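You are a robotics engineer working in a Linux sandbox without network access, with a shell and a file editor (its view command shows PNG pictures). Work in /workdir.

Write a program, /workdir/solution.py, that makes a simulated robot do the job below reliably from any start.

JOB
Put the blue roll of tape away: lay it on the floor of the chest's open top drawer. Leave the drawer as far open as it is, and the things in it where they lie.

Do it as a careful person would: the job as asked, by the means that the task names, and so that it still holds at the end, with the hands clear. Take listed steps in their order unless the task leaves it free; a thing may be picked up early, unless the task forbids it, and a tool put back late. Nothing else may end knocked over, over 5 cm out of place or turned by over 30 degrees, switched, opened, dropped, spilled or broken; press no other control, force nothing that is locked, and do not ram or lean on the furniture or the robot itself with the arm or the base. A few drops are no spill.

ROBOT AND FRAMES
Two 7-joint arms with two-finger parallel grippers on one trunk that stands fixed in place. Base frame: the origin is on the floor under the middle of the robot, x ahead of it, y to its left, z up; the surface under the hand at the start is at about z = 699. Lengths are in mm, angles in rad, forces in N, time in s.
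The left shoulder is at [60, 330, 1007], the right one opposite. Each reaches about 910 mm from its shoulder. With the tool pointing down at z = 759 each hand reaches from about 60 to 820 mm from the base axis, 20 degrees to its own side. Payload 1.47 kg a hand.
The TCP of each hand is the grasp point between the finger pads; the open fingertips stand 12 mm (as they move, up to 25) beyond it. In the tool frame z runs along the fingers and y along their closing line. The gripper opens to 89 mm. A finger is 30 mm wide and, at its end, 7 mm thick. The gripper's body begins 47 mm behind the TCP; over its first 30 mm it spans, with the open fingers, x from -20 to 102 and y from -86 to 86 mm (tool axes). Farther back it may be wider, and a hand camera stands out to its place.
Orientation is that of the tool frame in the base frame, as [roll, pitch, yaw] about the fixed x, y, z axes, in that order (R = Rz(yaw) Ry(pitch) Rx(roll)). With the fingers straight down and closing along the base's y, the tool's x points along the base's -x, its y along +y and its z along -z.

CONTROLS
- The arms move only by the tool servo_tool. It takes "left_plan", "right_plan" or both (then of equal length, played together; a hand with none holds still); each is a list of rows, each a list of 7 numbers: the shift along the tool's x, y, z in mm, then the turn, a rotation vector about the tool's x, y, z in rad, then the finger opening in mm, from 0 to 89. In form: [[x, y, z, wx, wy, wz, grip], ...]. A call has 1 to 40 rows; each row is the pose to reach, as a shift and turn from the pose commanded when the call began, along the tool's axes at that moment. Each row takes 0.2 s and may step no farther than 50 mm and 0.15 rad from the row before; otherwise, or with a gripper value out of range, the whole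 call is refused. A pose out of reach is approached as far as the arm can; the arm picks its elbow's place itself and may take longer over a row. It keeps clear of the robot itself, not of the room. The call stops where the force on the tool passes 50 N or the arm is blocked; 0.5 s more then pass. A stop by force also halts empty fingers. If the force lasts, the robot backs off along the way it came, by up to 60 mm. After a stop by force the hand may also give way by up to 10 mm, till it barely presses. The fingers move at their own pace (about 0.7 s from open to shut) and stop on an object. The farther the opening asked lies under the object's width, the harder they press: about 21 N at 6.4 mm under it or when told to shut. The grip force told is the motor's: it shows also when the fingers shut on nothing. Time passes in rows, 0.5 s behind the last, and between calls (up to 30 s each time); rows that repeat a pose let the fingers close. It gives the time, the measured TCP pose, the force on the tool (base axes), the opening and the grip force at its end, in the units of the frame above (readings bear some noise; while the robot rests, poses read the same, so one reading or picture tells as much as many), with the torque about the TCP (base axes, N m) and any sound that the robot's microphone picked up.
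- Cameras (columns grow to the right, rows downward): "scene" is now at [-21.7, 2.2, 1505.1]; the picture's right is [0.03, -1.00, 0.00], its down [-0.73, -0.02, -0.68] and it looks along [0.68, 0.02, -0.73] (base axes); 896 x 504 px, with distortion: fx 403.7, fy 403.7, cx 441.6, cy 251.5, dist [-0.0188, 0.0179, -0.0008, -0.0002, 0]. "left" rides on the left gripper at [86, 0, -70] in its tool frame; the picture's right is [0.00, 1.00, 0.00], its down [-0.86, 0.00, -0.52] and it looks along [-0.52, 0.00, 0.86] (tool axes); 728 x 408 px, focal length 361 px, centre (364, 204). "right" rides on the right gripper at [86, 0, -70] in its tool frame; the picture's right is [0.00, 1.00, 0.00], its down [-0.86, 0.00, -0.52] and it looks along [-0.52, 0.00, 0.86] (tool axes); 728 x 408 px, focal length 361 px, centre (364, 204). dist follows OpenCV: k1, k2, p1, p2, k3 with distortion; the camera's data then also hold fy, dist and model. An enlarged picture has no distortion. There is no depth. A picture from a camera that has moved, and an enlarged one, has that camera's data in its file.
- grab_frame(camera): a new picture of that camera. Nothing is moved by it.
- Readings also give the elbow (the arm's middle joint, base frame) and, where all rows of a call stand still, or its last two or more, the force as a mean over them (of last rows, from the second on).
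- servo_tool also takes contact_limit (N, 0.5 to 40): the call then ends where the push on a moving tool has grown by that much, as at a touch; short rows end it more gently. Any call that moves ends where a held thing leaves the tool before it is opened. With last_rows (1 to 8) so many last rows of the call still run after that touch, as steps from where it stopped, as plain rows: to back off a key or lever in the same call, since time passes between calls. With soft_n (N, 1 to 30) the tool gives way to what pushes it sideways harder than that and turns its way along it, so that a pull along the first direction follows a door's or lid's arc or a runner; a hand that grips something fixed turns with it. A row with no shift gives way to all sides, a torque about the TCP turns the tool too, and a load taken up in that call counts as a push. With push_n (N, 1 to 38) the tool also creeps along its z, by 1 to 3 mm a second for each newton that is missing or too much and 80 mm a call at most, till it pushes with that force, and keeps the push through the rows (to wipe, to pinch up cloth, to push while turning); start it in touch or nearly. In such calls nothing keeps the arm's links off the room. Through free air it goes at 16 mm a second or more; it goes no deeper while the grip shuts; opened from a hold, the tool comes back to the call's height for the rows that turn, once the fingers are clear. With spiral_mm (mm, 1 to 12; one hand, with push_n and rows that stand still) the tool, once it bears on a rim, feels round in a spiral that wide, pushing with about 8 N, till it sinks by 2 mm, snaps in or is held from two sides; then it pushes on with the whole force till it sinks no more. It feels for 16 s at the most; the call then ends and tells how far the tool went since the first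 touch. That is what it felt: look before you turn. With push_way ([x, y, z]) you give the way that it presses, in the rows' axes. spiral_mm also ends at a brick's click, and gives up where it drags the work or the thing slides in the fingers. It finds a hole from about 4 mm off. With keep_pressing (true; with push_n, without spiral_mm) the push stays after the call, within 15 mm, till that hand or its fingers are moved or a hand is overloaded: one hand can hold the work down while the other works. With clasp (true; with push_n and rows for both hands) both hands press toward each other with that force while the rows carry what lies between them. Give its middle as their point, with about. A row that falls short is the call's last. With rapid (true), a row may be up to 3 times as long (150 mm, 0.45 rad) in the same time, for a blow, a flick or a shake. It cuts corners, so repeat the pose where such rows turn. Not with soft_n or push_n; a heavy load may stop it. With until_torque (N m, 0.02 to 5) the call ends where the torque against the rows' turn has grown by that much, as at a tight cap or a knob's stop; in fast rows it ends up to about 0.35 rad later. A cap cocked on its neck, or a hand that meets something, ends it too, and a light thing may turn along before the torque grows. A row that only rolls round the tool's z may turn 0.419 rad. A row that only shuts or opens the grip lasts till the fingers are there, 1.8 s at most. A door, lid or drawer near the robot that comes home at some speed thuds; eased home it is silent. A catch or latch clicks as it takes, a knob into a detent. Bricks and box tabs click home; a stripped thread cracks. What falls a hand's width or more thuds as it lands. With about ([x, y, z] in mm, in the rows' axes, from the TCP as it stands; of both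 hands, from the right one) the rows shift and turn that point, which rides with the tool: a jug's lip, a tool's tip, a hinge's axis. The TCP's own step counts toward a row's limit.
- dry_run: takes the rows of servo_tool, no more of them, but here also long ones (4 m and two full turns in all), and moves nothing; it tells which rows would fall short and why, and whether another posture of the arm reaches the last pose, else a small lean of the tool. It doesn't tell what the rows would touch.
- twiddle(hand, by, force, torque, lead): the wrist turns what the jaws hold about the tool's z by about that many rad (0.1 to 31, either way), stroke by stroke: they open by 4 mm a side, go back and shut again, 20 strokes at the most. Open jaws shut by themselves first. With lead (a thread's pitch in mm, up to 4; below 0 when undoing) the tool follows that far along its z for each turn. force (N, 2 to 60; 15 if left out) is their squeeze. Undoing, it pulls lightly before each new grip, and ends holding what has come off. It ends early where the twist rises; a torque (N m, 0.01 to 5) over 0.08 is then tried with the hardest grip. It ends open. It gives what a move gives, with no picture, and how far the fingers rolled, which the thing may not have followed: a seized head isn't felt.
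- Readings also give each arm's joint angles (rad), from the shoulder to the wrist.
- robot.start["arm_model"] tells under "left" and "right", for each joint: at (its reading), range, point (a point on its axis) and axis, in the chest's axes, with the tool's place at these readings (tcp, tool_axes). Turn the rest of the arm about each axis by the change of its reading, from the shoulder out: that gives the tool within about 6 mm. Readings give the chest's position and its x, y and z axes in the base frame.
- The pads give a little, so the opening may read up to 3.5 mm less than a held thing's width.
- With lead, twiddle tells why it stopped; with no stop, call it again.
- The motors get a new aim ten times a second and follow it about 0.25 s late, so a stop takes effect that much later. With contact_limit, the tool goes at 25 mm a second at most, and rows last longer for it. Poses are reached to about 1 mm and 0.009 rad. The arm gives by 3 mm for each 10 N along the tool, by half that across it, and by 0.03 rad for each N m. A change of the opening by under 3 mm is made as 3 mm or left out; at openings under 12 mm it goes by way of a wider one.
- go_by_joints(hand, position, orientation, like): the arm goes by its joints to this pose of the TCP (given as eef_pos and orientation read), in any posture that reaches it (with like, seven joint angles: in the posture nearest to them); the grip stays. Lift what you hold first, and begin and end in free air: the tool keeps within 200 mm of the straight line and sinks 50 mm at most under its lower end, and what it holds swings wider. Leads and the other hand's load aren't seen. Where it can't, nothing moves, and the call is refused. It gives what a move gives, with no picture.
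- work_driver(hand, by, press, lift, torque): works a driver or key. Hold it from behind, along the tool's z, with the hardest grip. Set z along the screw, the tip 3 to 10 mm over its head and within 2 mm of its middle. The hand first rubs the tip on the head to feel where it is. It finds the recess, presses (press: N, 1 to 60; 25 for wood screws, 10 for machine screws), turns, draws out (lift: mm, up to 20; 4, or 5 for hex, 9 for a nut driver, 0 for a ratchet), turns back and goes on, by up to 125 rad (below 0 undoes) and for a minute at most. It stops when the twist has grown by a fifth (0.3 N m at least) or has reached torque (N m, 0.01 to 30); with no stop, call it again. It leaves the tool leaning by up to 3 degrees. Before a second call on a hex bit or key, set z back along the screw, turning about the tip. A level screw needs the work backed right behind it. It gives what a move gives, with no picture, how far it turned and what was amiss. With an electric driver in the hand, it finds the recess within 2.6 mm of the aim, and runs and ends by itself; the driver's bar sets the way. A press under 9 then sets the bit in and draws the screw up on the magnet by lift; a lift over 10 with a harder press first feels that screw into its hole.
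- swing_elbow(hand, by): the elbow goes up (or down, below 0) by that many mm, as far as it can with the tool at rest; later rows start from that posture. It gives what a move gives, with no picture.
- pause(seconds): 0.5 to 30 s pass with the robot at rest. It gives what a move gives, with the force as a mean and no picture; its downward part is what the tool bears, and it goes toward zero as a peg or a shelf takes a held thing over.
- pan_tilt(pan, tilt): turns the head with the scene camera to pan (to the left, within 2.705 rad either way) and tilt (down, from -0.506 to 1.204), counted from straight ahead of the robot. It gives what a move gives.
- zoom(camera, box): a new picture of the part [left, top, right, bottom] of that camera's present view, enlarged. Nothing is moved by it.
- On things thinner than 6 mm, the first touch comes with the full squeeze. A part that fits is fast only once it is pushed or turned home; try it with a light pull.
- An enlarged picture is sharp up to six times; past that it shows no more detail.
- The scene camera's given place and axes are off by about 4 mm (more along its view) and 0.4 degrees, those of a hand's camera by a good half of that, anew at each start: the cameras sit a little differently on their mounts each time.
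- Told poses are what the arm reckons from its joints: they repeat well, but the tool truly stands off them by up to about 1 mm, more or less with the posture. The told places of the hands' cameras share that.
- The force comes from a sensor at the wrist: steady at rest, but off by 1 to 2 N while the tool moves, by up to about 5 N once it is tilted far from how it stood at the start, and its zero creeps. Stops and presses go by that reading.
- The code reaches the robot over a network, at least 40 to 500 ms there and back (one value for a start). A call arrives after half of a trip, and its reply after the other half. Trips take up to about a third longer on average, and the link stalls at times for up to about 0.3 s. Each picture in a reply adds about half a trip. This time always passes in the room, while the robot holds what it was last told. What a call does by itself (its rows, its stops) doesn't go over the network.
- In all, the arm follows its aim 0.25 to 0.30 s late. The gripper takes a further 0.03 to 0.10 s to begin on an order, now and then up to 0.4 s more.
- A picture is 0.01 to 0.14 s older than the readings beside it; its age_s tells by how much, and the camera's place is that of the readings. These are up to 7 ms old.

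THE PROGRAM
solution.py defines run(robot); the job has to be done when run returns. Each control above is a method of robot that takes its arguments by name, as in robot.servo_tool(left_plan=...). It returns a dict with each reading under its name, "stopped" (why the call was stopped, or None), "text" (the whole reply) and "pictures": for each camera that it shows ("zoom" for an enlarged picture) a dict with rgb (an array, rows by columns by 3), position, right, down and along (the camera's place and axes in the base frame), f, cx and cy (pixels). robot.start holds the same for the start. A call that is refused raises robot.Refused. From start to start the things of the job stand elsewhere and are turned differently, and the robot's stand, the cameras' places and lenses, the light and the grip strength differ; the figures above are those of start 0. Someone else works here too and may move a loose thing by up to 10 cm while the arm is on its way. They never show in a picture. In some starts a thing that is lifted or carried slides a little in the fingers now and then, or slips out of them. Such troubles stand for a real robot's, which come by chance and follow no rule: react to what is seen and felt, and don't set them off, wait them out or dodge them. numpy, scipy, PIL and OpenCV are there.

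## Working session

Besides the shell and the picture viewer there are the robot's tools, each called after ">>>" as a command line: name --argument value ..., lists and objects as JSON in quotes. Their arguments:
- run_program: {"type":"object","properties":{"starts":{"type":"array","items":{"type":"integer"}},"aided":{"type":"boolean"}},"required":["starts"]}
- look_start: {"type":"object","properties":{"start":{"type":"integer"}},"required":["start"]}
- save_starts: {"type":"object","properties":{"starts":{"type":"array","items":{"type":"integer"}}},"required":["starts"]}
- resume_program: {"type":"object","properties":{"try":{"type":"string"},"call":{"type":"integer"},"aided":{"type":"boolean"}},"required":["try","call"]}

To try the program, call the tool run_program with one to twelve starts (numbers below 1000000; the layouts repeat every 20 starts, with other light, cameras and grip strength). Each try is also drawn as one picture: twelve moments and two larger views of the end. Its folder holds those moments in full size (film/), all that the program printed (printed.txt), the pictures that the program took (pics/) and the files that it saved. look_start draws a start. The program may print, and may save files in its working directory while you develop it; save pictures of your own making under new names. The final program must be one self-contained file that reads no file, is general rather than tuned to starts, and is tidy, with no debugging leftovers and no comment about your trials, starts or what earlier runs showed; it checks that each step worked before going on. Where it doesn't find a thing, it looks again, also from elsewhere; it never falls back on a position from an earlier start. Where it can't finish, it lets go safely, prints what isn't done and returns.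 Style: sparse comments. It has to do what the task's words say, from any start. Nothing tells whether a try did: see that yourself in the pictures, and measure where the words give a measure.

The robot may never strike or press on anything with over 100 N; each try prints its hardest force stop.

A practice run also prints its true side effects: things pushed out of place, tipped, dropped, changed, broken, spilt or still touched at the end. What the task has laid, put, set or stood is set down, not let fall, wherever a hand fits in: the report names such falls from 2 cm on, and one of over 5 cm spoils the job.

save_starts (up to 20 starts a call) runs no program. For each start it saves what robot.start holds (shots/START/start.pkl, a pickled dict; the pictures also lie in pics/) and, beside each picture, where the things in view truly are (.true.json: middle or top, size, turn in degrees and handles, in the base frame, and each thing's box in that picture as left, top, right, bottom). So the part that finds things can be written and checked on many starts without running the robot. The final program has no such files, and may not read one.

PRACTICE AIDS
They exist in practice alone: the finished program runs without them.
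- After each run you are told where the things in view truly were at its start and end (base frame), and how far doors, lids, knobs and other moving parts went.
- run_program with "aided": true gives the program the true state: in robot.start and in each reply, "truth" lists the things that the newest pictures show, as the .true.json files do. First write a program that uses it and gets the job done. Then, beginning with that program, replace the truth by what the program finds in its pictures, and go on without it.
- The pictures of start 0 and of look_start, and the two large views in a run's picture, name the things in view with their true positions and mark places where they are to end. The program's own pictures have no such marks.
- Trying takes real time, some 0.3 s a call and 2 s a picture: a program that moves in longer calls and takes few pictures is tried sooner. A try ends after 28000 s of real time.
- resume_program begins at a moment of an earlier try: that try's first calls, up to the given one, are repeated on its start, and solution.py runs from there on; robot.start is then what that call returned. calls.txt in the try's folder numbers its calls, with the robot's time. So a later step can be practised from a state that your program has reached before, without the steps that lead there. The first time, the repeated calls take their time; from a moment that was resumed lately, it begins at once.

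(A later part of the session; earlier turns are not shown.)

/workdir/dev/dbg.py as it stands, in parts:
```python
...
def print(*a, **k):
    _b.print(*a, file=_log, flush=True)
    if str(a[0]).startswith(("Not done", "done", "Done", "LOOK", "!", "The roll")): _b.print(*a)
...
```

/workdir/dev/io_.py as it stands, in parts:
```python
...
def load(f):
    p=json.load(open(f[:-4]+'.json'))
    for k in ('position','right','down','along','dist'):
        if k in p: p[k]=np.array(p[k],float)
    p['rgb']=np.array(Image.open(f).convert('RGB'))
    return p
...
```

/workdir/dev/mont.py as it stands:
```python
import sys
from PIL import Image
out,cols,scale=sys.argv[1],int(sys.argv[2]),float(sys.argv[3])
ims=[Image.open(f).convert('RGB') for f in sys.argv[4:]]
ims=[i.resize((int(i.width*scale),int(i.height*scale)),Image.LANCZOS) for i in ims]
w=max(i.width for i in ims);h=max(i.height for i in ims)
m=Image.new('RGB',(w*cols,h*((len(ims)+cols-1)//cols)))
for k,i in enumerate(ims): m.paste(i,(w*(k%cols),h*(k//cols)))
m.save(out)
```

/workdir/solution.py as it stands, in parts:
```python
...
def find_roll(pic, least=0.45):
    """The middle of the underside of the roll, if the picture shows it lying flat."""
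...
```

>>> run_program --starts '[200,201,202,203,204,205,206,207,208,209]'

```text
start 200: the program ran to its end; ended at 61 s after 29 calls; force stops 0; side effects: none; picture: runs/020_start200/film.png
truly, at the start (base frame, mm): masking tape middle [851.0, -398.0, 872.0], turned -2.0 degrees; top chest drawer inside top [463.0, -604.0, 699.0], turned -135.0 degrees; ink-blotted card middle [638.0, -454.0, 861.0], turned -133.0 degrees
truly, at the end (base frame, mm): masking tape middle [703.0, -276.0, 712.0], turned 45.0 degrees; top chest drawer inside top [463.0, -604.0, 699.0], turned -135.0 degrees; ink-blotted card middle [638.0, -454.0, 861.0], turned -133.0 degrees; ink pad middle [728.0, -544.0, 868.0], turned -135.0 degrees; index card middle [545.0, -615.0, 861.0], turned -130.0 degrees; pen middle [719.0, -406.0, 704.0], turned -132.0 degrees; pen middle [484.0, -394.0, 704.0], turned -121.0 degrees
truly, parts that move: top chest drawer slides from 0 (shut) to 373 (open) mm: 200 at the start, 200 to 200 on the way, 200 at the end
Done: the roll of tape lies on the drawer's floor.

start 201: the program ran to its end; ended at 68 s after 29 calls; force stops 0; side effects: none; picture: runs/020_start201/film.png
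truly, at the start (base frame, mm): masking tape middle [766.0, 203.0, 872.0], turned -88.0 degrees; top chest drawer inside top [754.0, -200.0, 699.0], turned -90.0 degrees
truly, at the end (base frame, mm): masking tape middle [692.0, 171.0, 712.0], turned 10.0 degrees; top chest drawer inside top [754.0, -200.0, 699.0], turned -90.0 degrees; ink-blotted card middle [772.0, 30.0, 861.0], turned -88.0 degrees; ink pad middle [900.0, 30.0, 868.0], turned -90.0 degrees; pen middle [796.0, 122.0, 704.0], turned -87.0 degrees
truly, parts that move: top chest drawer slides from 0 (shut) to 373 (open) mm: 200 at the start, 200 to 200 on the way, 200 at the end
Done: the roll of tape lies on the drawer's floor.

start 202: the program ran to its end; ended at 100 s after 46 calls; force stops 0; side effects: none; picture: runs/020_start202/film.png
truly, at the start (base frame, mm): masking tape middle [917.0, 288.0, 872.0], turned -36.0 degrees; top chest drawer inside top [754.0, -100.0, 699.0], turned -90.0 degrees; ink-blotted card middle [772.0, 130.0, 861.0], turned -88.0 degrees; index card middle [820.0, -50.0, 861.0], turned -85.0 degrees
truly, at the end (base frame, mm): masking tape middle [690.0, 272.0, 712.0], turned 51.0 degrees; top chest drawer inside top [754.0, -100.0, 699.0], turned -90.0 degrees; ink-blotted card middle [772.0, 130.0, 861.0], turned -88.0 degrees; ink pad middle [900.0, 130.0, 868.0], turned -90.0 degrees; pen middle [796.0, 222.0, 704.0], turned -87.0 degrees
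truly, parts that move: stapler arm turns from 0 (shut) to 9 (open) degrees: -0 at the start, -0 to -0 on the way, -0 at the end; top chest drawer slides from 0 (shut) to 373 (open) mm: 200 at the start, 200 to 200 on the way, 200 at the end
Done: the roll of tape lies on the drawer's floor.

start 203: the program ran to its end; ended at 81 s after 36 calls; force stops 0; side effects: none; picture: runs/020_start203/film.png
truly, at the start (base frame, mm): masking tape middle [819.0, 395.0, 872.0], turned 105.0 degrees; top chest drawer inside top [754.0, -100.0, 699.0], turned -90.0 degrees
truly, at the end (base frame, mm): masking tape middle [691.0, 271.0, 712.0], turned 14.0 degrees; top chest drawer inside top [754.0, -100.0, 699.0], turned -90.0 degrees; ink-blotted card middle [772.0, 130.0, 861.0], turned -88.0 degrees; ink pad middle [900.0, 130.0, 868.0], turned -90.0 degrees; pen middle [796.0, 222.0, 704.0], turned -87.0 degrees
truly, parts that move: top chest drawer slides from 0 (shut) to 373 (open) mm: 200 at the start, 200 to 200 on the way, 200 at the end
Done: the roll of tape lies on the drawer's floor.

start 204: the program ran to its end; ended at 73 s after 33 calls; force stops 0; side effects: none; picture: runs/020_start204/film.png
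truly, at the start (base frame, mm): masking tape middle [777.0, 129.0, 872.0], turned 22.0 degrees; top chest drawer inside top [754.0, -250.0, 699.0], turned -90.0 degrees
truly, at the end (base frame, mm): masking tape middle [693.0, 100.0, 712.0], turned -40.0 degrees; top chest drawer inside top [754.0, -250.0, 699.0], turned -90.0 degrees; ink-blotted card middle [772.0, -20.0, 861.0], turned -88.0 degrees; ink pad middle [900.0, -20.0, 868.0], turned -90.0 degrees; pen middle [796.0, 72.0, 704.0], turned -87.0 degrees
truly, parts that move: stapler arm turns from 0 (shut) to 9 (open) degrees: -0 at the start, -0 to -0 on the way, -0 at the end; top chest drawer slides from 0 (shut) to 373 (open) mm: 200 at the start, 200 to 200 on the way, 200 at the end
Done: the roll of tape lies on the drawer's floor.

start 205: the program ran to its end; ended at 64 s after 29 calls; force stops 0; side effects: none; picture: runs/020_start205/film.png
truly, at the start (base frame, mm): masking tape middle [834.0, -553.0, 872.0], turned 95.0 degrees; top chest drawer inside top [463.0, -745.0, 699.0], turned -135.0 degrees; ink-blotted card middle [638.0, -595.0, 861.0], turned -133.0 degrees; index card middle [545.0, -756.0, 861.0], turned -130.0 degrees
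truly, at the end (base frame, mm): masking tape middle [702.0, -421.0, 712.0], turned 151.0 degrees; ink-blotted card middle [638.0, -595.0, 861.0], turned -133.0 degrees; ink pad middle [728.0, -685.0, 868.0], turned -135.0 degrees; index card middle [545.0, -756.0, 861.0], turned -130.0 degrees; pen middle [719.0, -547.0, 704.0], turned -132.0 degrees; pen middle [485.0, -535.0, 704.0], turned -121.0 degrees
truly, parts that move: top chest drawer slides from 0 (shut) to 373 (open) mm: 200 at the start, 200 to 200 on the way, 200 at the end
Done: the roll of tape lies on the drawer's floor.

start 206: the program ran to its end; ended at 63 s after 29 calls; force stops 0; side effects: none; picture: runs/020_start206/film.png
truly, at the start (base frame, mm): masking tape middle [816.0, -429.0, 872.0], turned 157.0 degrees; top chest drawer inside top [392.0, -675.0, 699.0], turned -135.0 degrees; index card middle [474.0, -686.0, 861.0], turned -130.0 degrees; ink-blotted card middle [567.0, -525.0, 861.0], turned -133.0 degrees; spray bottle middle [382.0, -834.0, 995.0], turned 135.0 degrees; ink pad middle [657.0, -615.0, 868.0], turned -135.0 degrees; top chest drawer middle [347.0, -630.0, 730.0], slid to 200.0 (shut 0.0, open 373.0); index card middle [566.0, -778.0, 861.0], turned -139.0 degrees; pen middle [414.0, -465.0, 704.0], turned -121.0 degrees; binder clip middle [290.0, -657.0, 708.0], turned -110.0 degrees
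truly, at the end (base frame, mm): masking tape middle [626.0, -360.0, 712.0], turned -153.0 degrees; top chest drawer inside top [392.0, -675.0, 699.0], turned -135.0 degrees; ink-blotted card middle [567.0, -525.0, 861.0], turned -133.0 degrees; ink pad middle [657.0, -615.0, 868.0], turned -135.0 degrees; index card middle [474.0, -686.0, 861.0], turned -130.0 degrees; pen middle [648.0, -477.0, 704.0], turned -132.0 degrees; pen middle [414.0, -465.0, 704.0], turned -121.0 degrees
truly, parts that move: top chest drawer slides from 0 (shut) to 373 (open) mm: 200 at the start, 200 to 200 on the way, 200 at the end
Done: the roll of tape lies on the drawer's floor.

start 207: the program ran to its end; ended at 65 s after 31 calls; force stops 0; side effects: none; picture: runs/020_start207/film.png
truly, at the start (base frame, mm): masking tape middle [892.0, -270.0, 872.0], turned 104.0 degrees; top chest drawer inside top [533.0, -533.0, 699.0], turned -135.0 degrees; spray bottle middle [524.0, -693.0, 995.0], turned 135.0 degrees; index card middle [615.0, -544.0, 861.0], turned -130.0 degrees; ink-blotted card middle [709.0, -383.0, 861.0], turned -133.0 degrees; top chest drawer middle [488.0, -488.0, 730.0], slid to 200.0 (shut 0.0, open 373.0); binder clip middle [432.0, -516.0, 708.0], turned -110.0 degrees; index card middle [707.0, -636.0, 861.0], turned -139.0 degrees; ink pad middle [799.0, -473.0, 868.0], turned -135.0 degrees; pen middle [555.0, -323.0, 704.0], turned -121.0 degrees
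truly, at the end (base frame, mm): masking tape middle [774.0, -206.0, 712.0], turned 146.0 degrees; top chest drawer inside top [533.0, -533.0, 699.0], turned -135.0 degrees; ink-blotted card middle [709.0, -383.0, 861.0], turned -133.0 degrees; ink pad middle [799.0, -473.0, 868.0], turned -135.0 degrees; index card middle [615.0, -544.0, 861.0], turned -130.0 degrees; pen middle [790.0, -335.0, 704.0], turned -132.0 degrees; pen middle [555.0, -323.0, 704.0], turned -121.0 degrees
truly, parts that move: top chest drawer slides from 0 (shut) to 373 (open) mm: 200 at the start, 200 to 200 on the way, 200 at the end
Done: the roll of tape lies on the drawer's floor.

start 208: the program ran to its end; ended at 72 s after 29 calls; force stops 0; side effects: none; picture: runs/020_start208/film.png
truly, at the start (base frame, mm): masking tape middle [803.0, 565.0, 872.0], turned -150.0 degrees; top chest drawer inside top [754.0, 100.0, 699.0], turned -90.0 degrees
truly, at the end (base frame, mm): masking tape middle [696.0, 508.0, 712.0], turned -76.0 degrees; top chest drawer inside top [754.0, 100.0, 699.0], turned -90.0 degrees; ink-blotted card middle [772.0, 330.0, 861.0], turned -88.0 degrees; ink pad middle [900.0, 330.0, 868.0], turned -90.0 degrees; pen middle [796.0, 422.0, 704.0], turned -87.0 degrees
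truly, parts that move: top chest drawer slides from 0 (shut) to 373 (open) mm: 200 at the start, 200 to 200 on the way, 200 at the end
Done: the roll of tape lies on the drawer's floor.

start 209: the program ran to its end; ended at 61 s after 28 calls; force stops 0; side effects: none; picture: runs/020_start209/film.png
truly, at the start (base frame, mm): masking tape middle [445.0, 920.0, 872.0], turned 21.0 degrees; top chest drawer inside top [675.0, 462.0, 699.0], turned -45.0 degrees
truly, at the end (base frame, mm): masking tape middle [343.0, 715.0, 712.0], turned 102.0 degrees; top chest drawer inside top [675.0, 462.0, 699.0], turned -45.0 degrees; ink-blotted card middle [525.0, 638.0, 861.0], turned -43.0 degrees; ink pad middle [615.0, 728.0, 868.0], turned -45.0 degrees; pen middle [477.0, 719.0, 704.0], turned -42.0 degrees
truly, parts that move: top chest drawer slides from 0 (shut) to 373 (open) mm: 200 at the start, 200 to 200 on the way, 200 at the end
Done: the roll of tape lies on the drawer's floor.
```

>>> run_program --starts '[210,211,212,213,214,215,216,217,218,219]'

```text
start 210: the program ran to its end; ended at 62 s after 29 calls; force stops 0; side effects: none; picture: runs/021_start210/film.png
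truly, at the start (base frame, mm): masking tape middle [765.0, 401.0, 872.0], turned 96.0 degrees; top chest drawer inside top [704.0, -50.0, 699.0], turned -90.0 degrees; ink-blotted card middle [722.0, 180.0, 861.0], turned -88.0 degrees; pen middle [571.0, 114.0, 704.0], turned -76.0 degrees; index card middle [770.0, 0.0, 861.0], turned -85.0 degrees
truly, at the end (base frame, mm): masking tape middle [643.0, 339.0, 712.0], turned 180.0 degrees; top chest drawer inside top [704.0, -50.0, 699.0], turned -90.0 degrees; ink-blotted card middle [722.0, 180.0, 861.0], turned -88.0 degrees; ink pad middle [850.0, 180.0, 868.0], turned -90.0 degrees; pen middle [746.0, 272.0, 704.0], turned -87.0 degrees
truly, parts that move: top chest drawer slides from 0 (shut) to 373 (open) mm: 200 at the start, 200 to 200 on the way, 200 at the end
Done: the roll of tape lies on the drawer's floor.

start 211: the program ran to its end; ended at 60 s after 29 calls; force stops 0; side effects: none; picture: runs/021_start211/film.png
truly, at the start (base frame, mm): masking tape middle [732.0, -487.0, 872.0], turned -122.0 degrees; top chest drawer inside top [392.0, -674.0, 699.0], turned -135.0 degrees; ink-blotted card middle [567.0, -524.0, 861.0], turned -133.0 degrees; index card middle [474.0, -686.0, 861.0], turned -130.0 degrees; ink pad middle [658.0, -615.0, 868.0], turned -135.0 degrees; spray bottle middle [382.0, -834.0, 995.0], turned 135.0 degrees; top chest drawer middle [347.0, -629.0, 730.0], slid to 200.0 (shut 0.0, open 373.0); pen middle [414.0, -465.0, 704.0], turned -121.0 degrees; index card middle [566.0, -778.0, 861.0], turned -139.0 degrees; marker pen middle [454.0, -724.0, 708.0], turned -155.0 degrees
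truly, at the end (base frame, mm): masking tape middle [617.0, -368.0, 712.0], turned -62.0 degrees; top chest drawer inside top [392.0, -674.0, 699.0], turned -135.0 degrees; ink-blotted card middle [567.0, -524.0, 861.0], turned -133.0 degrees; ink pad middle [658.0, -615.0, 868.0], turned -135.0 degrees; index card middle [474.0, -686.0, 861.0], turned -130.0 degrees; pen middle [414.0, -465.0, 704.0], turned -121.0 degrees; pen middle [649.0, -476.0, 704.0], turned -132.0 degrees
truly, parts that move: top chest drawer slides from 0 (shut) to 373 (open) mm: 200 at the start, 200 to 200 on the way, 200 at the end
Done: the roll of tape lies on the drawer's floor.

start 212: the program ran to its end; ended at 95 s after 51 calls; force stops 0; side effects: none; picture: runs/021_start212/film.png
truly, at the start (base frame, mm): masking tape middle [933.0, 174.0, 872.0], turned -121.0 degrees; top chest drawer inside top [804.0, -250.0, 699.0], turned -90.0 degrees
truly, at the end (base frame, mm): masking tape middle [747.0, 87.0, 712.0], turned 165.0 degrees; top chest drawer inside top [804.0, -250.0, 699.0], turned -90.0 degrees; ink-blotted card middle [822.0, -20.0, 861.0], turned -88.0 degrees; ink pad middle [950.0, -20.0, 868.0], turned -90.0 degrees; pen middle [846.0, 72.0, 704.0], turned -87.0 degrees; index card middle [870.0, -200.0, 861.0], turned -85.0 degrees; pen middle [671.0, -86.0, 704.0], turned -76.0 degrees
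truly, parts that move: top chest drawer slides from 0 (shut) to 373 (open) mm: 200 at the start, 200 to 200 on the way, 200 at the end
Done: the roll of tape lies on the drawer's floor.

start 213: the program ran to its end; ended at 104 s after 46 calls; force stops 0; side effects: none; picture: runs/021_start213/film.png
truly, at the start (base frame, mm): masking tape middle [919.0, 230.0, 872.0], turned 61.0 degrees; top chest drawer inside top [754.0, -200.0, 699.0], turned -90.0 degrees
truly, at the end (base frame, mm): masking tape middle [695.0, 185.0, 712.0], turned -24.0 degrees; top chest drawer inside top [754.0, -200.0, 699.0], turned -90.0 degrees; ink-blotted card middle [772.0, 30.0, 861.0], turned -88.0 degrees; ink pad middle [900.0, 30.0, 868.0], turned -90.0 degrees; pen middle [796.0, 122.0, 704.0], turned -87.0 degrees
truly, parts that move: stapler arm turns from 0 (shut) to 9 (open) degrees: -0 at the start, -0 to -0 on the way, -0 at the end; top chest drawer slides from 0 (shut) to 373 (open) mm: 200 at the start, 200 to 200 on the way, 200 at the end
Done: the roll of tape lies on the drawer's floor.

start 214: the program ran to its end; ended at 116 s after 50 calls; force stops 0; side effects: none; picture: runs/021_start214/film.png
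truly, at the start (base frame, mm): masking tape middle [923.0, 178.0, 872.0], turned 143.0 degrees; top chest drawer inside top [754.0, -200.0, 699.0], turned -90.0 degrees
truly, at the end (base frame, mm): masking tape middle [693.0, 182.0, 712.0], turned -118.0 degrees; top chest drawer inside top [754.0, -200.0, 699.0], turned -90.0 degrees; ink-blotted card middle [772.0, 30.0, 861.0], turned -88.0 degrees; ink pad middle [900.0, 30.0, 868.0], turned -90.0 degrees; pen middle [796.0, 122.0, 704.0], turned -87.0 degrees
truly, parts that move: stapler arm turns from 0 (shut) to 9 (open) degrees: -0 at the start, -0 to -0 on the way, -0 at the end; top chest drawer slides from 0 (shut) to 373 (open) mm: 200 at the start, 200 to 200 on the way, 200 at the end
The roll slipped out of the fingers; looking for it.
Done: the roll of tape lies on the drawer's floor.

start 215: the program ran to its end; ended at 106 s after 47 calls; force stops 0; side effects: none; picture: runs/021_start215/film.png
truly, at the start (base frame, mm): masking tape middle [939.0, 223.0, 872.0], turned 9.0 degrees; top chest drawer inside top [754.0, -250.0, 699.0], turned -90.0 degrees
truly, at the end (base frame, mm): masking tape middle [693.0, 127.0, 712.0], turned -76.0 degrees; top chest drawer inside top [754.0, -250.0, 699.0], turned -90.0 degrees; ink-blotted card middle [772.0, -20.0, 861.0], turned -88.0 degrees; ink pad middle [900.0, -20.0, 868.0], turned -90.0 degrees; pen middle [796.0, 72.0, 704.0], turned -87.0 degrees
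truly, parts that move: top chest drawer slides from 0 (shut) to 373 (open) mm: 200 at the start, 200 to 200 on the way, 200 at the end
Done: the roll of tape lies on the drawer's floor.

start 216: the program ran to its end; ended at 77 s after 39 calls; force stops 0; side effects: none; picture: runs/021_start216/film.png
truly, at the start (base frame, mm): masking tape middle [746.0, -674.0, 872.0], turned -173.0 degrees; top chest drawer inside top [321.0, -816.0, 699.0], turned -135.0 degrees; ink-blotted card middle [497.0, -666.0, 861.0], turned -133.0 degrees
truly, at the end (base frame, mm): masking tape middle [559.0, -494.0, 712.0], turned -104.0 degrees; top chest drawer inside top [321.0, -816.0, 699.0], turned -135.0 degrees; ink-blotted card middle [497.0, -666.0, 861.0], turned -133.0 degrees; ink pad middle [587.0, -756.0, 868.0], turned -135.0 degrees; pen middle [578.0, -618.0, 704.0], turned -132.0 degrees; index card middle [403.0, -827.0, 861.0], turned -130.0 degrees; pen middle [343.0, -606.0, 704.0], turned -121.0 degrees
truly, parts that move: stapler arm turns from 0 (shut) to 9 (open) degrees: -0 at the start, -0 to -0 on the way, -0 at the end; top chest drawer slides from 0 (shut) to 373 (open) mm: 200 at the start, 200 to 200 on the way, 200 at the end
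Done: the roll of tape lies on the drawer's floor.

start 217: the program ran to its end; ended at 96 s after 40 calls; force stops 0; side effects: none; picture: runs/021_start217/film.png
truly, at the start (base frame, mm): masking tape middle [486.0, 692.0, 872.0], turned 122.0 degrees; top chest drawer inside top [710.0, 356.0, 699.0], turned -45.0 degrees; ink-blotted card middle [560.0, 532.0, 861.0], turned -43.0 degrees
truly, at the end (base frame, mm): masking tape middle [387.0, 596.0, 712.0], turned -136.0 degrees; top chest drawer inside top [710.0, 356.0, 699.0], turned -45.0 degrees; ink-blotted card middle [560.0, 532.0, 861.0], turned -43.0 degrees; ink pad middle [650.0, 622.0, 868.0], turned -45.0 degrees
truly, parts that move: top chest drawer slides from 0 (shut) to 373 (open) mm: 200 at the start, 200 to 200 on the way, 200 at the end
Done: the roll of tape lies on the drawer's floor.

start 218: the program ran to its end; ended at 57 s after 28 calls; force stops 0; side effects: none; picture: runs/021_start218/film.png
truly, at the start (base frame, mm): masking tape middle [503.0, 561.0, 872.0], turned -111.0 degrees; top chest drawer inside top [816.0, 179.0, 699.0], turned -45.0 degrees
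truly, at the end (base frame, mm): masking tape middle [507.0, 403.0, 712.0], turned 176.0 degrees; top chest drawer inside top [816.0, 179.0, 699.0], turned -45.0 degrees; ink-blotted card middle [666.0, 355.0, 861.0], turned -43.0 degrees; ink pad middle [757.0, 445.0, 868.0], turned -45.0 degrees; pen middle [618.0, 436.0, 704.0], turned -42.0 degrees
truly, parts that move: top chest drawer slides from 0 (shut) to 373 (open) mm: 200 at the start, 200 to 200 on the way, 200 at the end
Done: the roll of tape lies on the drawer's floor.

start 219: the program ran to its end; ended at 69 s after 29 calls; force stops 0; side effects: none; picture: runs/021_start219/film.png
truly, at the start (base frame, mm): masking tape middle [819.0, 385.0, 872.0], turned 34.0 degrees; top chest drawer inside top [754.0, -100.0, 699.0], turned -90.0 degrees; ink-blotted card middle [772.0, 130.0, 861.0], turned -88.0 degrees; pen middle [621.0, 64.0, 704.0], turned -76.0 degrees; index card middle [820.0, -50.0, 861.0], turned -85.0 degrees; top chest drawer middle [690.0, -100.0, 730.0], slid to 200.0 (shut 0.0, open 373.0); binder clip middle [670.0, -159.0, 708.0], turned -65.0 degrees
truly, at the end (base frame, mm): masking tape middle [695.0, 269.0, 712.0], turned -58.0 degrees; top chest drawer inside top [754.0, -100.0, 699.0], turned -90.0 degrees; ink-blotted card middle [772.0, 130.0, 861.0], turned -88.0 degrees; ink pad middle [900.0, 130.0, 868.0], turned -90.0 degrees; pen middle [796.0, 222.0, 704.0], turned -87.0 degrees
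truly, parts that move: top chest drawer slides from 0 (shut) to 373 (open) mm: 200 at the start, 200 to 200 on the way, 200 at the end
Done: the roll of tape lies on the drawer's floor.
```

View /workdir/runs/020_start202/film.png

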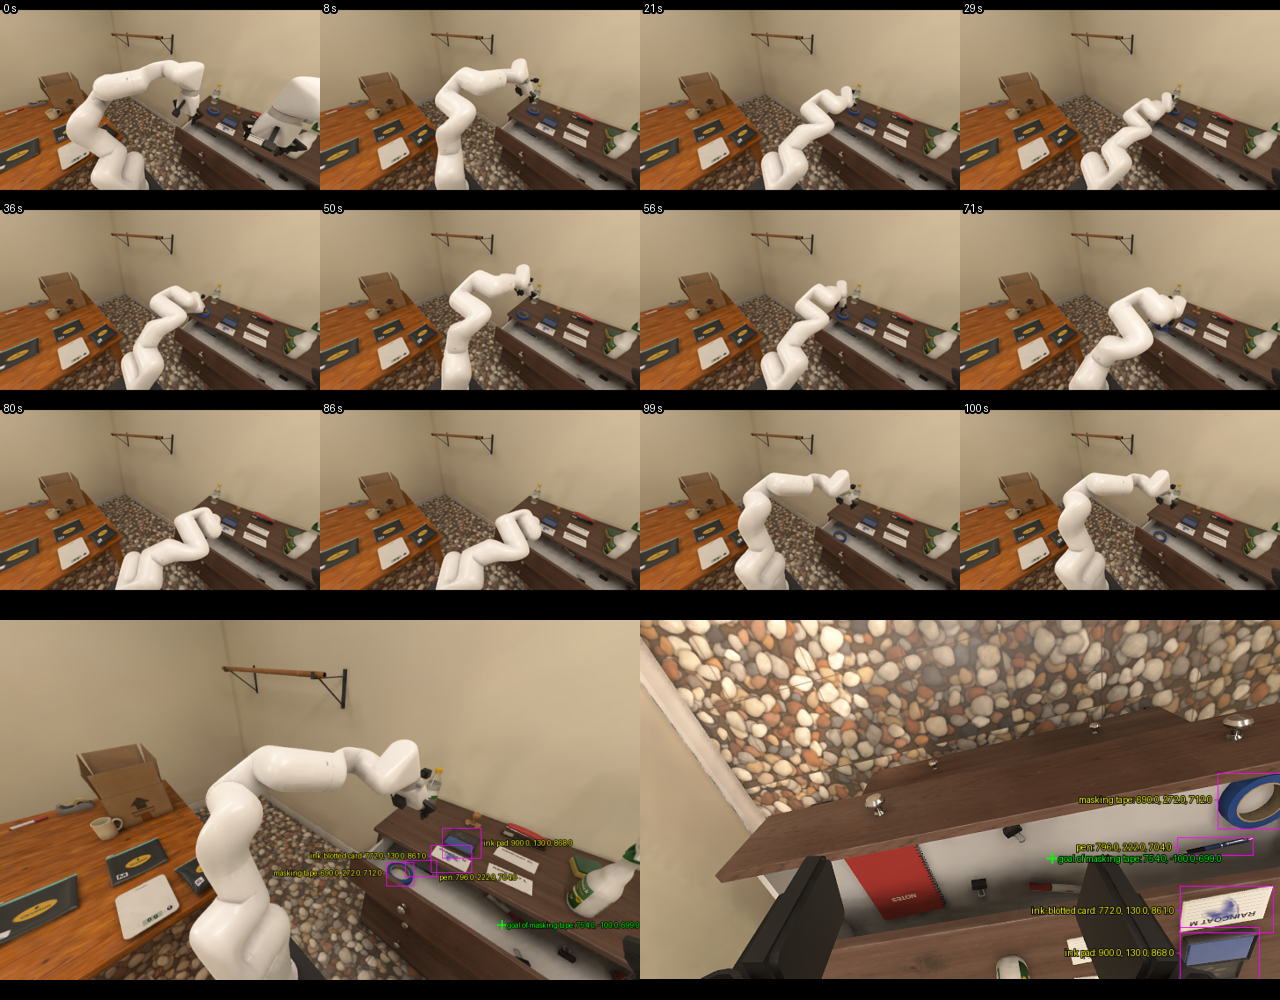

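```bash
cd /workdir && cmp solution.py runs/021_start219/solution.py && cmp solution.py runs/020_start200/solution.py && echo same; files=""; for d in runs/020_* runs/021_*; do f=$(ls $d/pics/*.png | sort | tail -1); files="$files $f"; done; python3 dev/mont.py /tmp/ends.png 4 0.5 $files; cut -c1-260 runs/021_start214/calls.txt | head -60; cat runs/021_start214/printed.txt
```

```text
same
1 2.1 s servo_tool
2 8.2 s servo_tool
3 9.5 s servo_tool
4 9.9 s grab_frame
5 11.8 s servo_tool
6 12.2 s grab_frame
7 14.2 s servo_tool
8 14.8 s grab_frame
9 18.6 s servo_tool
10 19.0 s grab_frame
11 21.7 s servo_tool
12 22.1 s grab_frame
13 24.3 s servo_tool
14 27.0 s servo_tool
15 31.4 s servo_tool
16 32.5 s servo_tool
17 34.4 s servo_tool
18 34.8 s grab_frame
19 36.9 s servo_tool
20 39.7 s servo_tool
21 41.2 s servo_tool
22 48.2 s servo_tool
23 49.3 s servo_tool
24 51.1 s servo_tool
25 53.0 s servo_tool
26 55.2 s servo_tool
27 55.6 s grab_frame
28 60.4 s servo_tool
29 60.8 s grab_frame
30 62.8 s servo_tool
31 65.2 s servo_tool
32 67.0 s servo_tool
33 69.1 s servo_tool
34 69.5 s grab_frame
35 73.6 s servo_tool
36 74.0 s grab_frame
37 76.0 s servo_tool
38 78.5 s servo_tool
39 83.1 s servo_tool
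40 85.1 s servo_tool
41 87.1 s servo_tool
42 87.5 s grab_frame
43 89.7 s servo_tool
44 94.7 s servo_tool
45 103.8 s servo_tool
46 106.2 s servo_tool
47 107.9 s servo_tool
48 111.0 s servo_tool
49 115.5 s servo_tool
50 116.0 s grab_frame
The roll slipped out of the fingers; looking for it.
Done: the roll of tape lies on the drawer's floor.
```

View /tmp/ends.png

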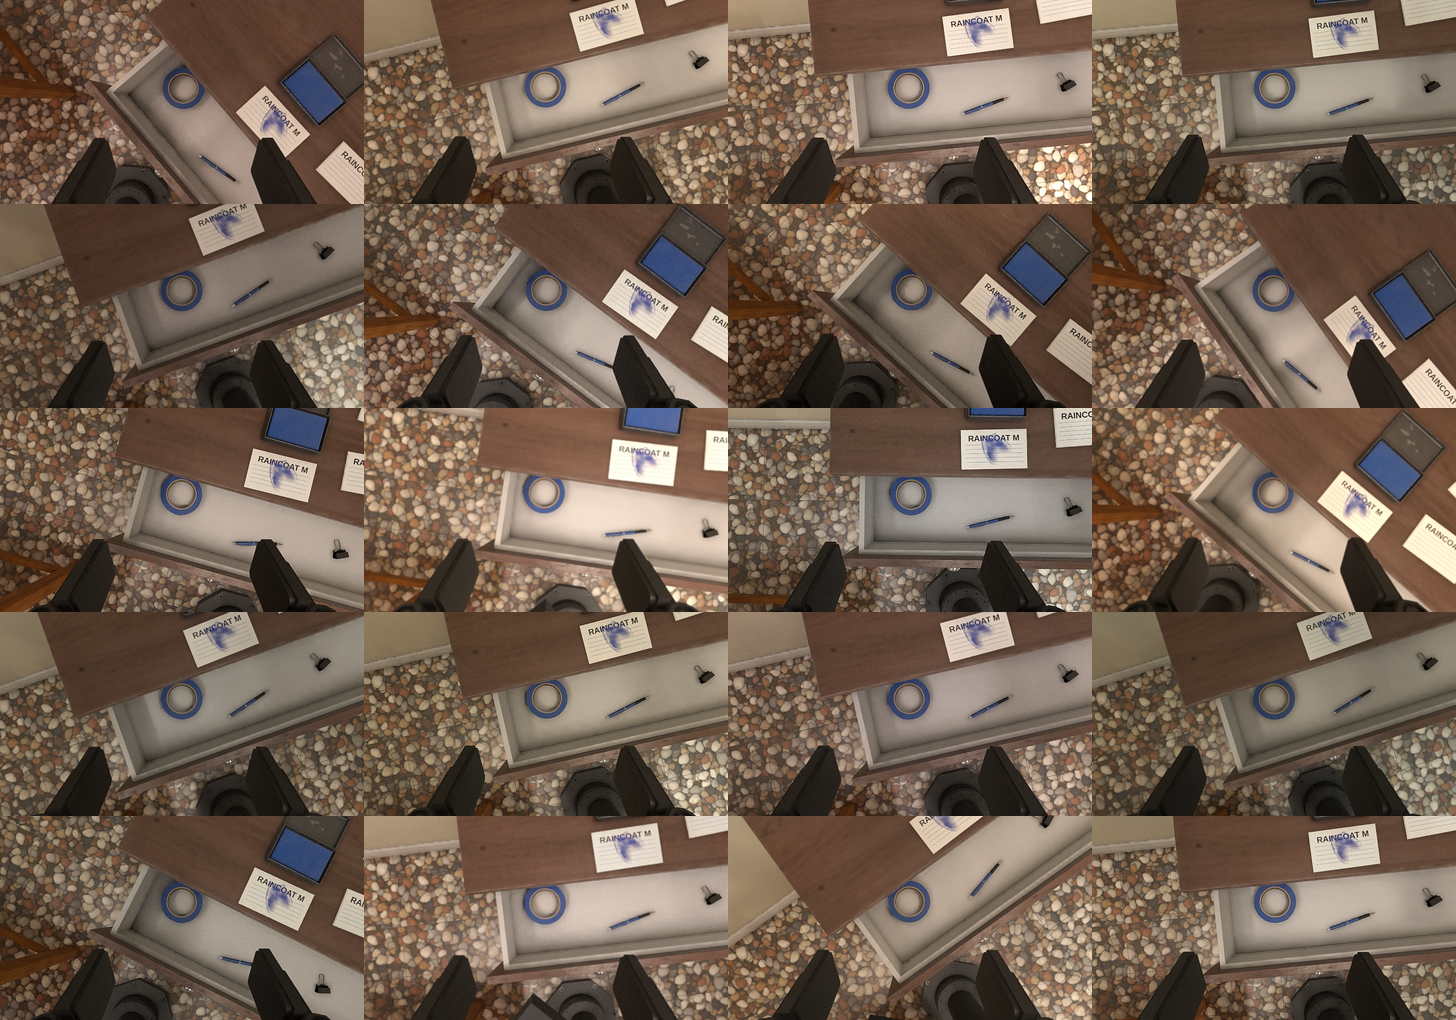

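```bash
cd /workdir && for d in runs/020_* runs/021_*; do echo "$(basename $d) $(awk '{printf "%s", ($4=="grab_frame"?"P":($4=="servo_tool"?"s":"J"))}' $d/calls.txt)"; done; ls runs/021_start214/film; cat > /tmp/tr.py <<'EOF'
import sys,json,glob,numpy as np
from PIL import Image
sys.path.insert(0,'/workdir')
import solution as S
for d in sys.argv[1:]:
    out=[]
    for f in sorted(glob.glob(d+'/pics/*.png')):
        if '/000_' in f: continue
        j=json.load(open(f[:-4]+'.json'))
        pic={k:(np.array(v) if isinstance(v,list) else v) for k,v in j.items()}
        pic['rgb']=np.array(Image.open(f).convert('RGB'))
        try: r=S.find_roll(pic,0.3)
        except Exception as e: r=repr(e)+str(list(j))
        out.append(f"{f.split('/')[-1][:3]}:{r if r is None or isinstance(r,str) else r.round().astype(int).tolist()}")
    print(d[5:], ' '.join(out))
EOF
python3 /tmp/tr.py runs/020_start203 runs/020_start204 runs/020_start207 runs/021_start212 runs/021_start214 runs/021_start216 runs/021_start217
```

```text
020_start200 sssPsPsPsPsPsssssPssssssssssP
020_start201 sssPsPsPsPsPsssssPssssssssssP
020_start202 sssPsPsPsPsPsssssPssssssssPsPsssssPssssssssssP
020_start203 sssPsPsPsPsPssssPsPsssssPssssssssssP
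020_start204 sssPsPsPsPsPsPsPsssssPssssssssssP
020_start205 sssPsPsPsPsPsssssPssssssssssP
020_start206 sssPsPsPsPsPsssssPssssssssssP
020_start207 sssPJsPsPsPsPsssssPsssssssssssP
020_start208 sssPsPsPsPsPsssssPssssssssssP
020_start209 ssPsPsPsPsPsssssPssssssssssP
021_start210 sssPsPsPsPsPsssssPssssssssssP
021_start211 sssPsPsPsPsPsssssPssssssssssP
021_start212 sssPJsPsPsPsPsssssPssssssssPsPsPsPsssssPssssssssssP
021_start213 sssPsPsPsPsPsssssPssssssssPsPsssssPssssssssssP
021_start214 sssPsPsPsPsPsssssPssssssssPsPssssPsPsssssPsssssssP
021_start215 sssPJsPsPsPsPsssssPssssssssPsPsssssPssssssssssP
021_start216 ssPsssPssPsPsPsPsPsPsPsssssPssssssssssP
021_start217 ssPsPsPsPsPsssssPsssPsPsssssPssssssssssP
021_start218 ssPsPsPsPsPsssssPssssssssssP
021_start219 sssPsPsPsPsPsssssPssssssssssP
00_0s.png
01_8s.png
02_22s.png
03_27s.png
04_40s.png
05_48s.png
06_60s.png
07_67s.png
08_83s.png
09_90s.png
10_111s.png
11_116s.png
020_start203 005:[817, 395, 860] 007:[817, 395, 859] 010:None 012:[818, 395, 860] 015:[818, 395, 859] 021:[790, 350, 860] 024:[790, 350, 859] 031:[789, 350, 859] 047:[690, 271, 699]
020_start204 005:[775, 130, 863] 007:[775, 130, 861] 010:[775, 130, 863] 012:[776, 130, 861] 015:[842, 169, 859] 017:[842, 168, 862] 020:[842, 169, 859] 027:[842, 169, 860] 043:[693, 101, 700]
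020_start207 005:[890, -271, 867] 009:[891, -272, 867] 011:[892, -271, 866] 014:[891, -273, 867] 016:[892, -272, 866] 024:[892, -273, 867] 041:[774, -208, 705]
021_start212 005:[933, 177, 863] 009:[933, 176, 861] 011:None 014:[934, 176, 862] 016:[934, 176, 861] 024:[937, 179, 860] 036:[844, 230, 862] 038:[897, 214, 861] 041:[897, 213, 862] 043:[897, 213, 860] 051:[898, 214, 861] 066:[748, 89, 700]
021_start214 005:[922, 180, 865] 007:None 010:None 012:[922, 180, 865] 015:[922, 180, 864] 023:[921, 181, 863] 035:[792, 241, 865] 038:[794, 241, 864] 044:[820, 174, 865] 047:[822, 173, 863] 054:[822, 175, 864] 065:[693, 185, 703]
021_start216 004:None 009:[742, -671, 866] 013:[747, -673, 862] 015:None 017:None 020:[747, -673, 861] 022:[707, -637, 859] 025:[708, -637, 860] 027:[707, -636, 859] 035:[708, -635, 859] 051:[560, -494, 700]
021_start217 004:[482, 691, 865] 006:[483, 692, 864] 008:None 011:[483, 692, 864] 014:[485, 693, 863] 022:[426, 762, 863] 027:[425, 761, 864] 030:[426, 762, 863] 037:[426, 762, 862] 053:[384, 596, 702]
```

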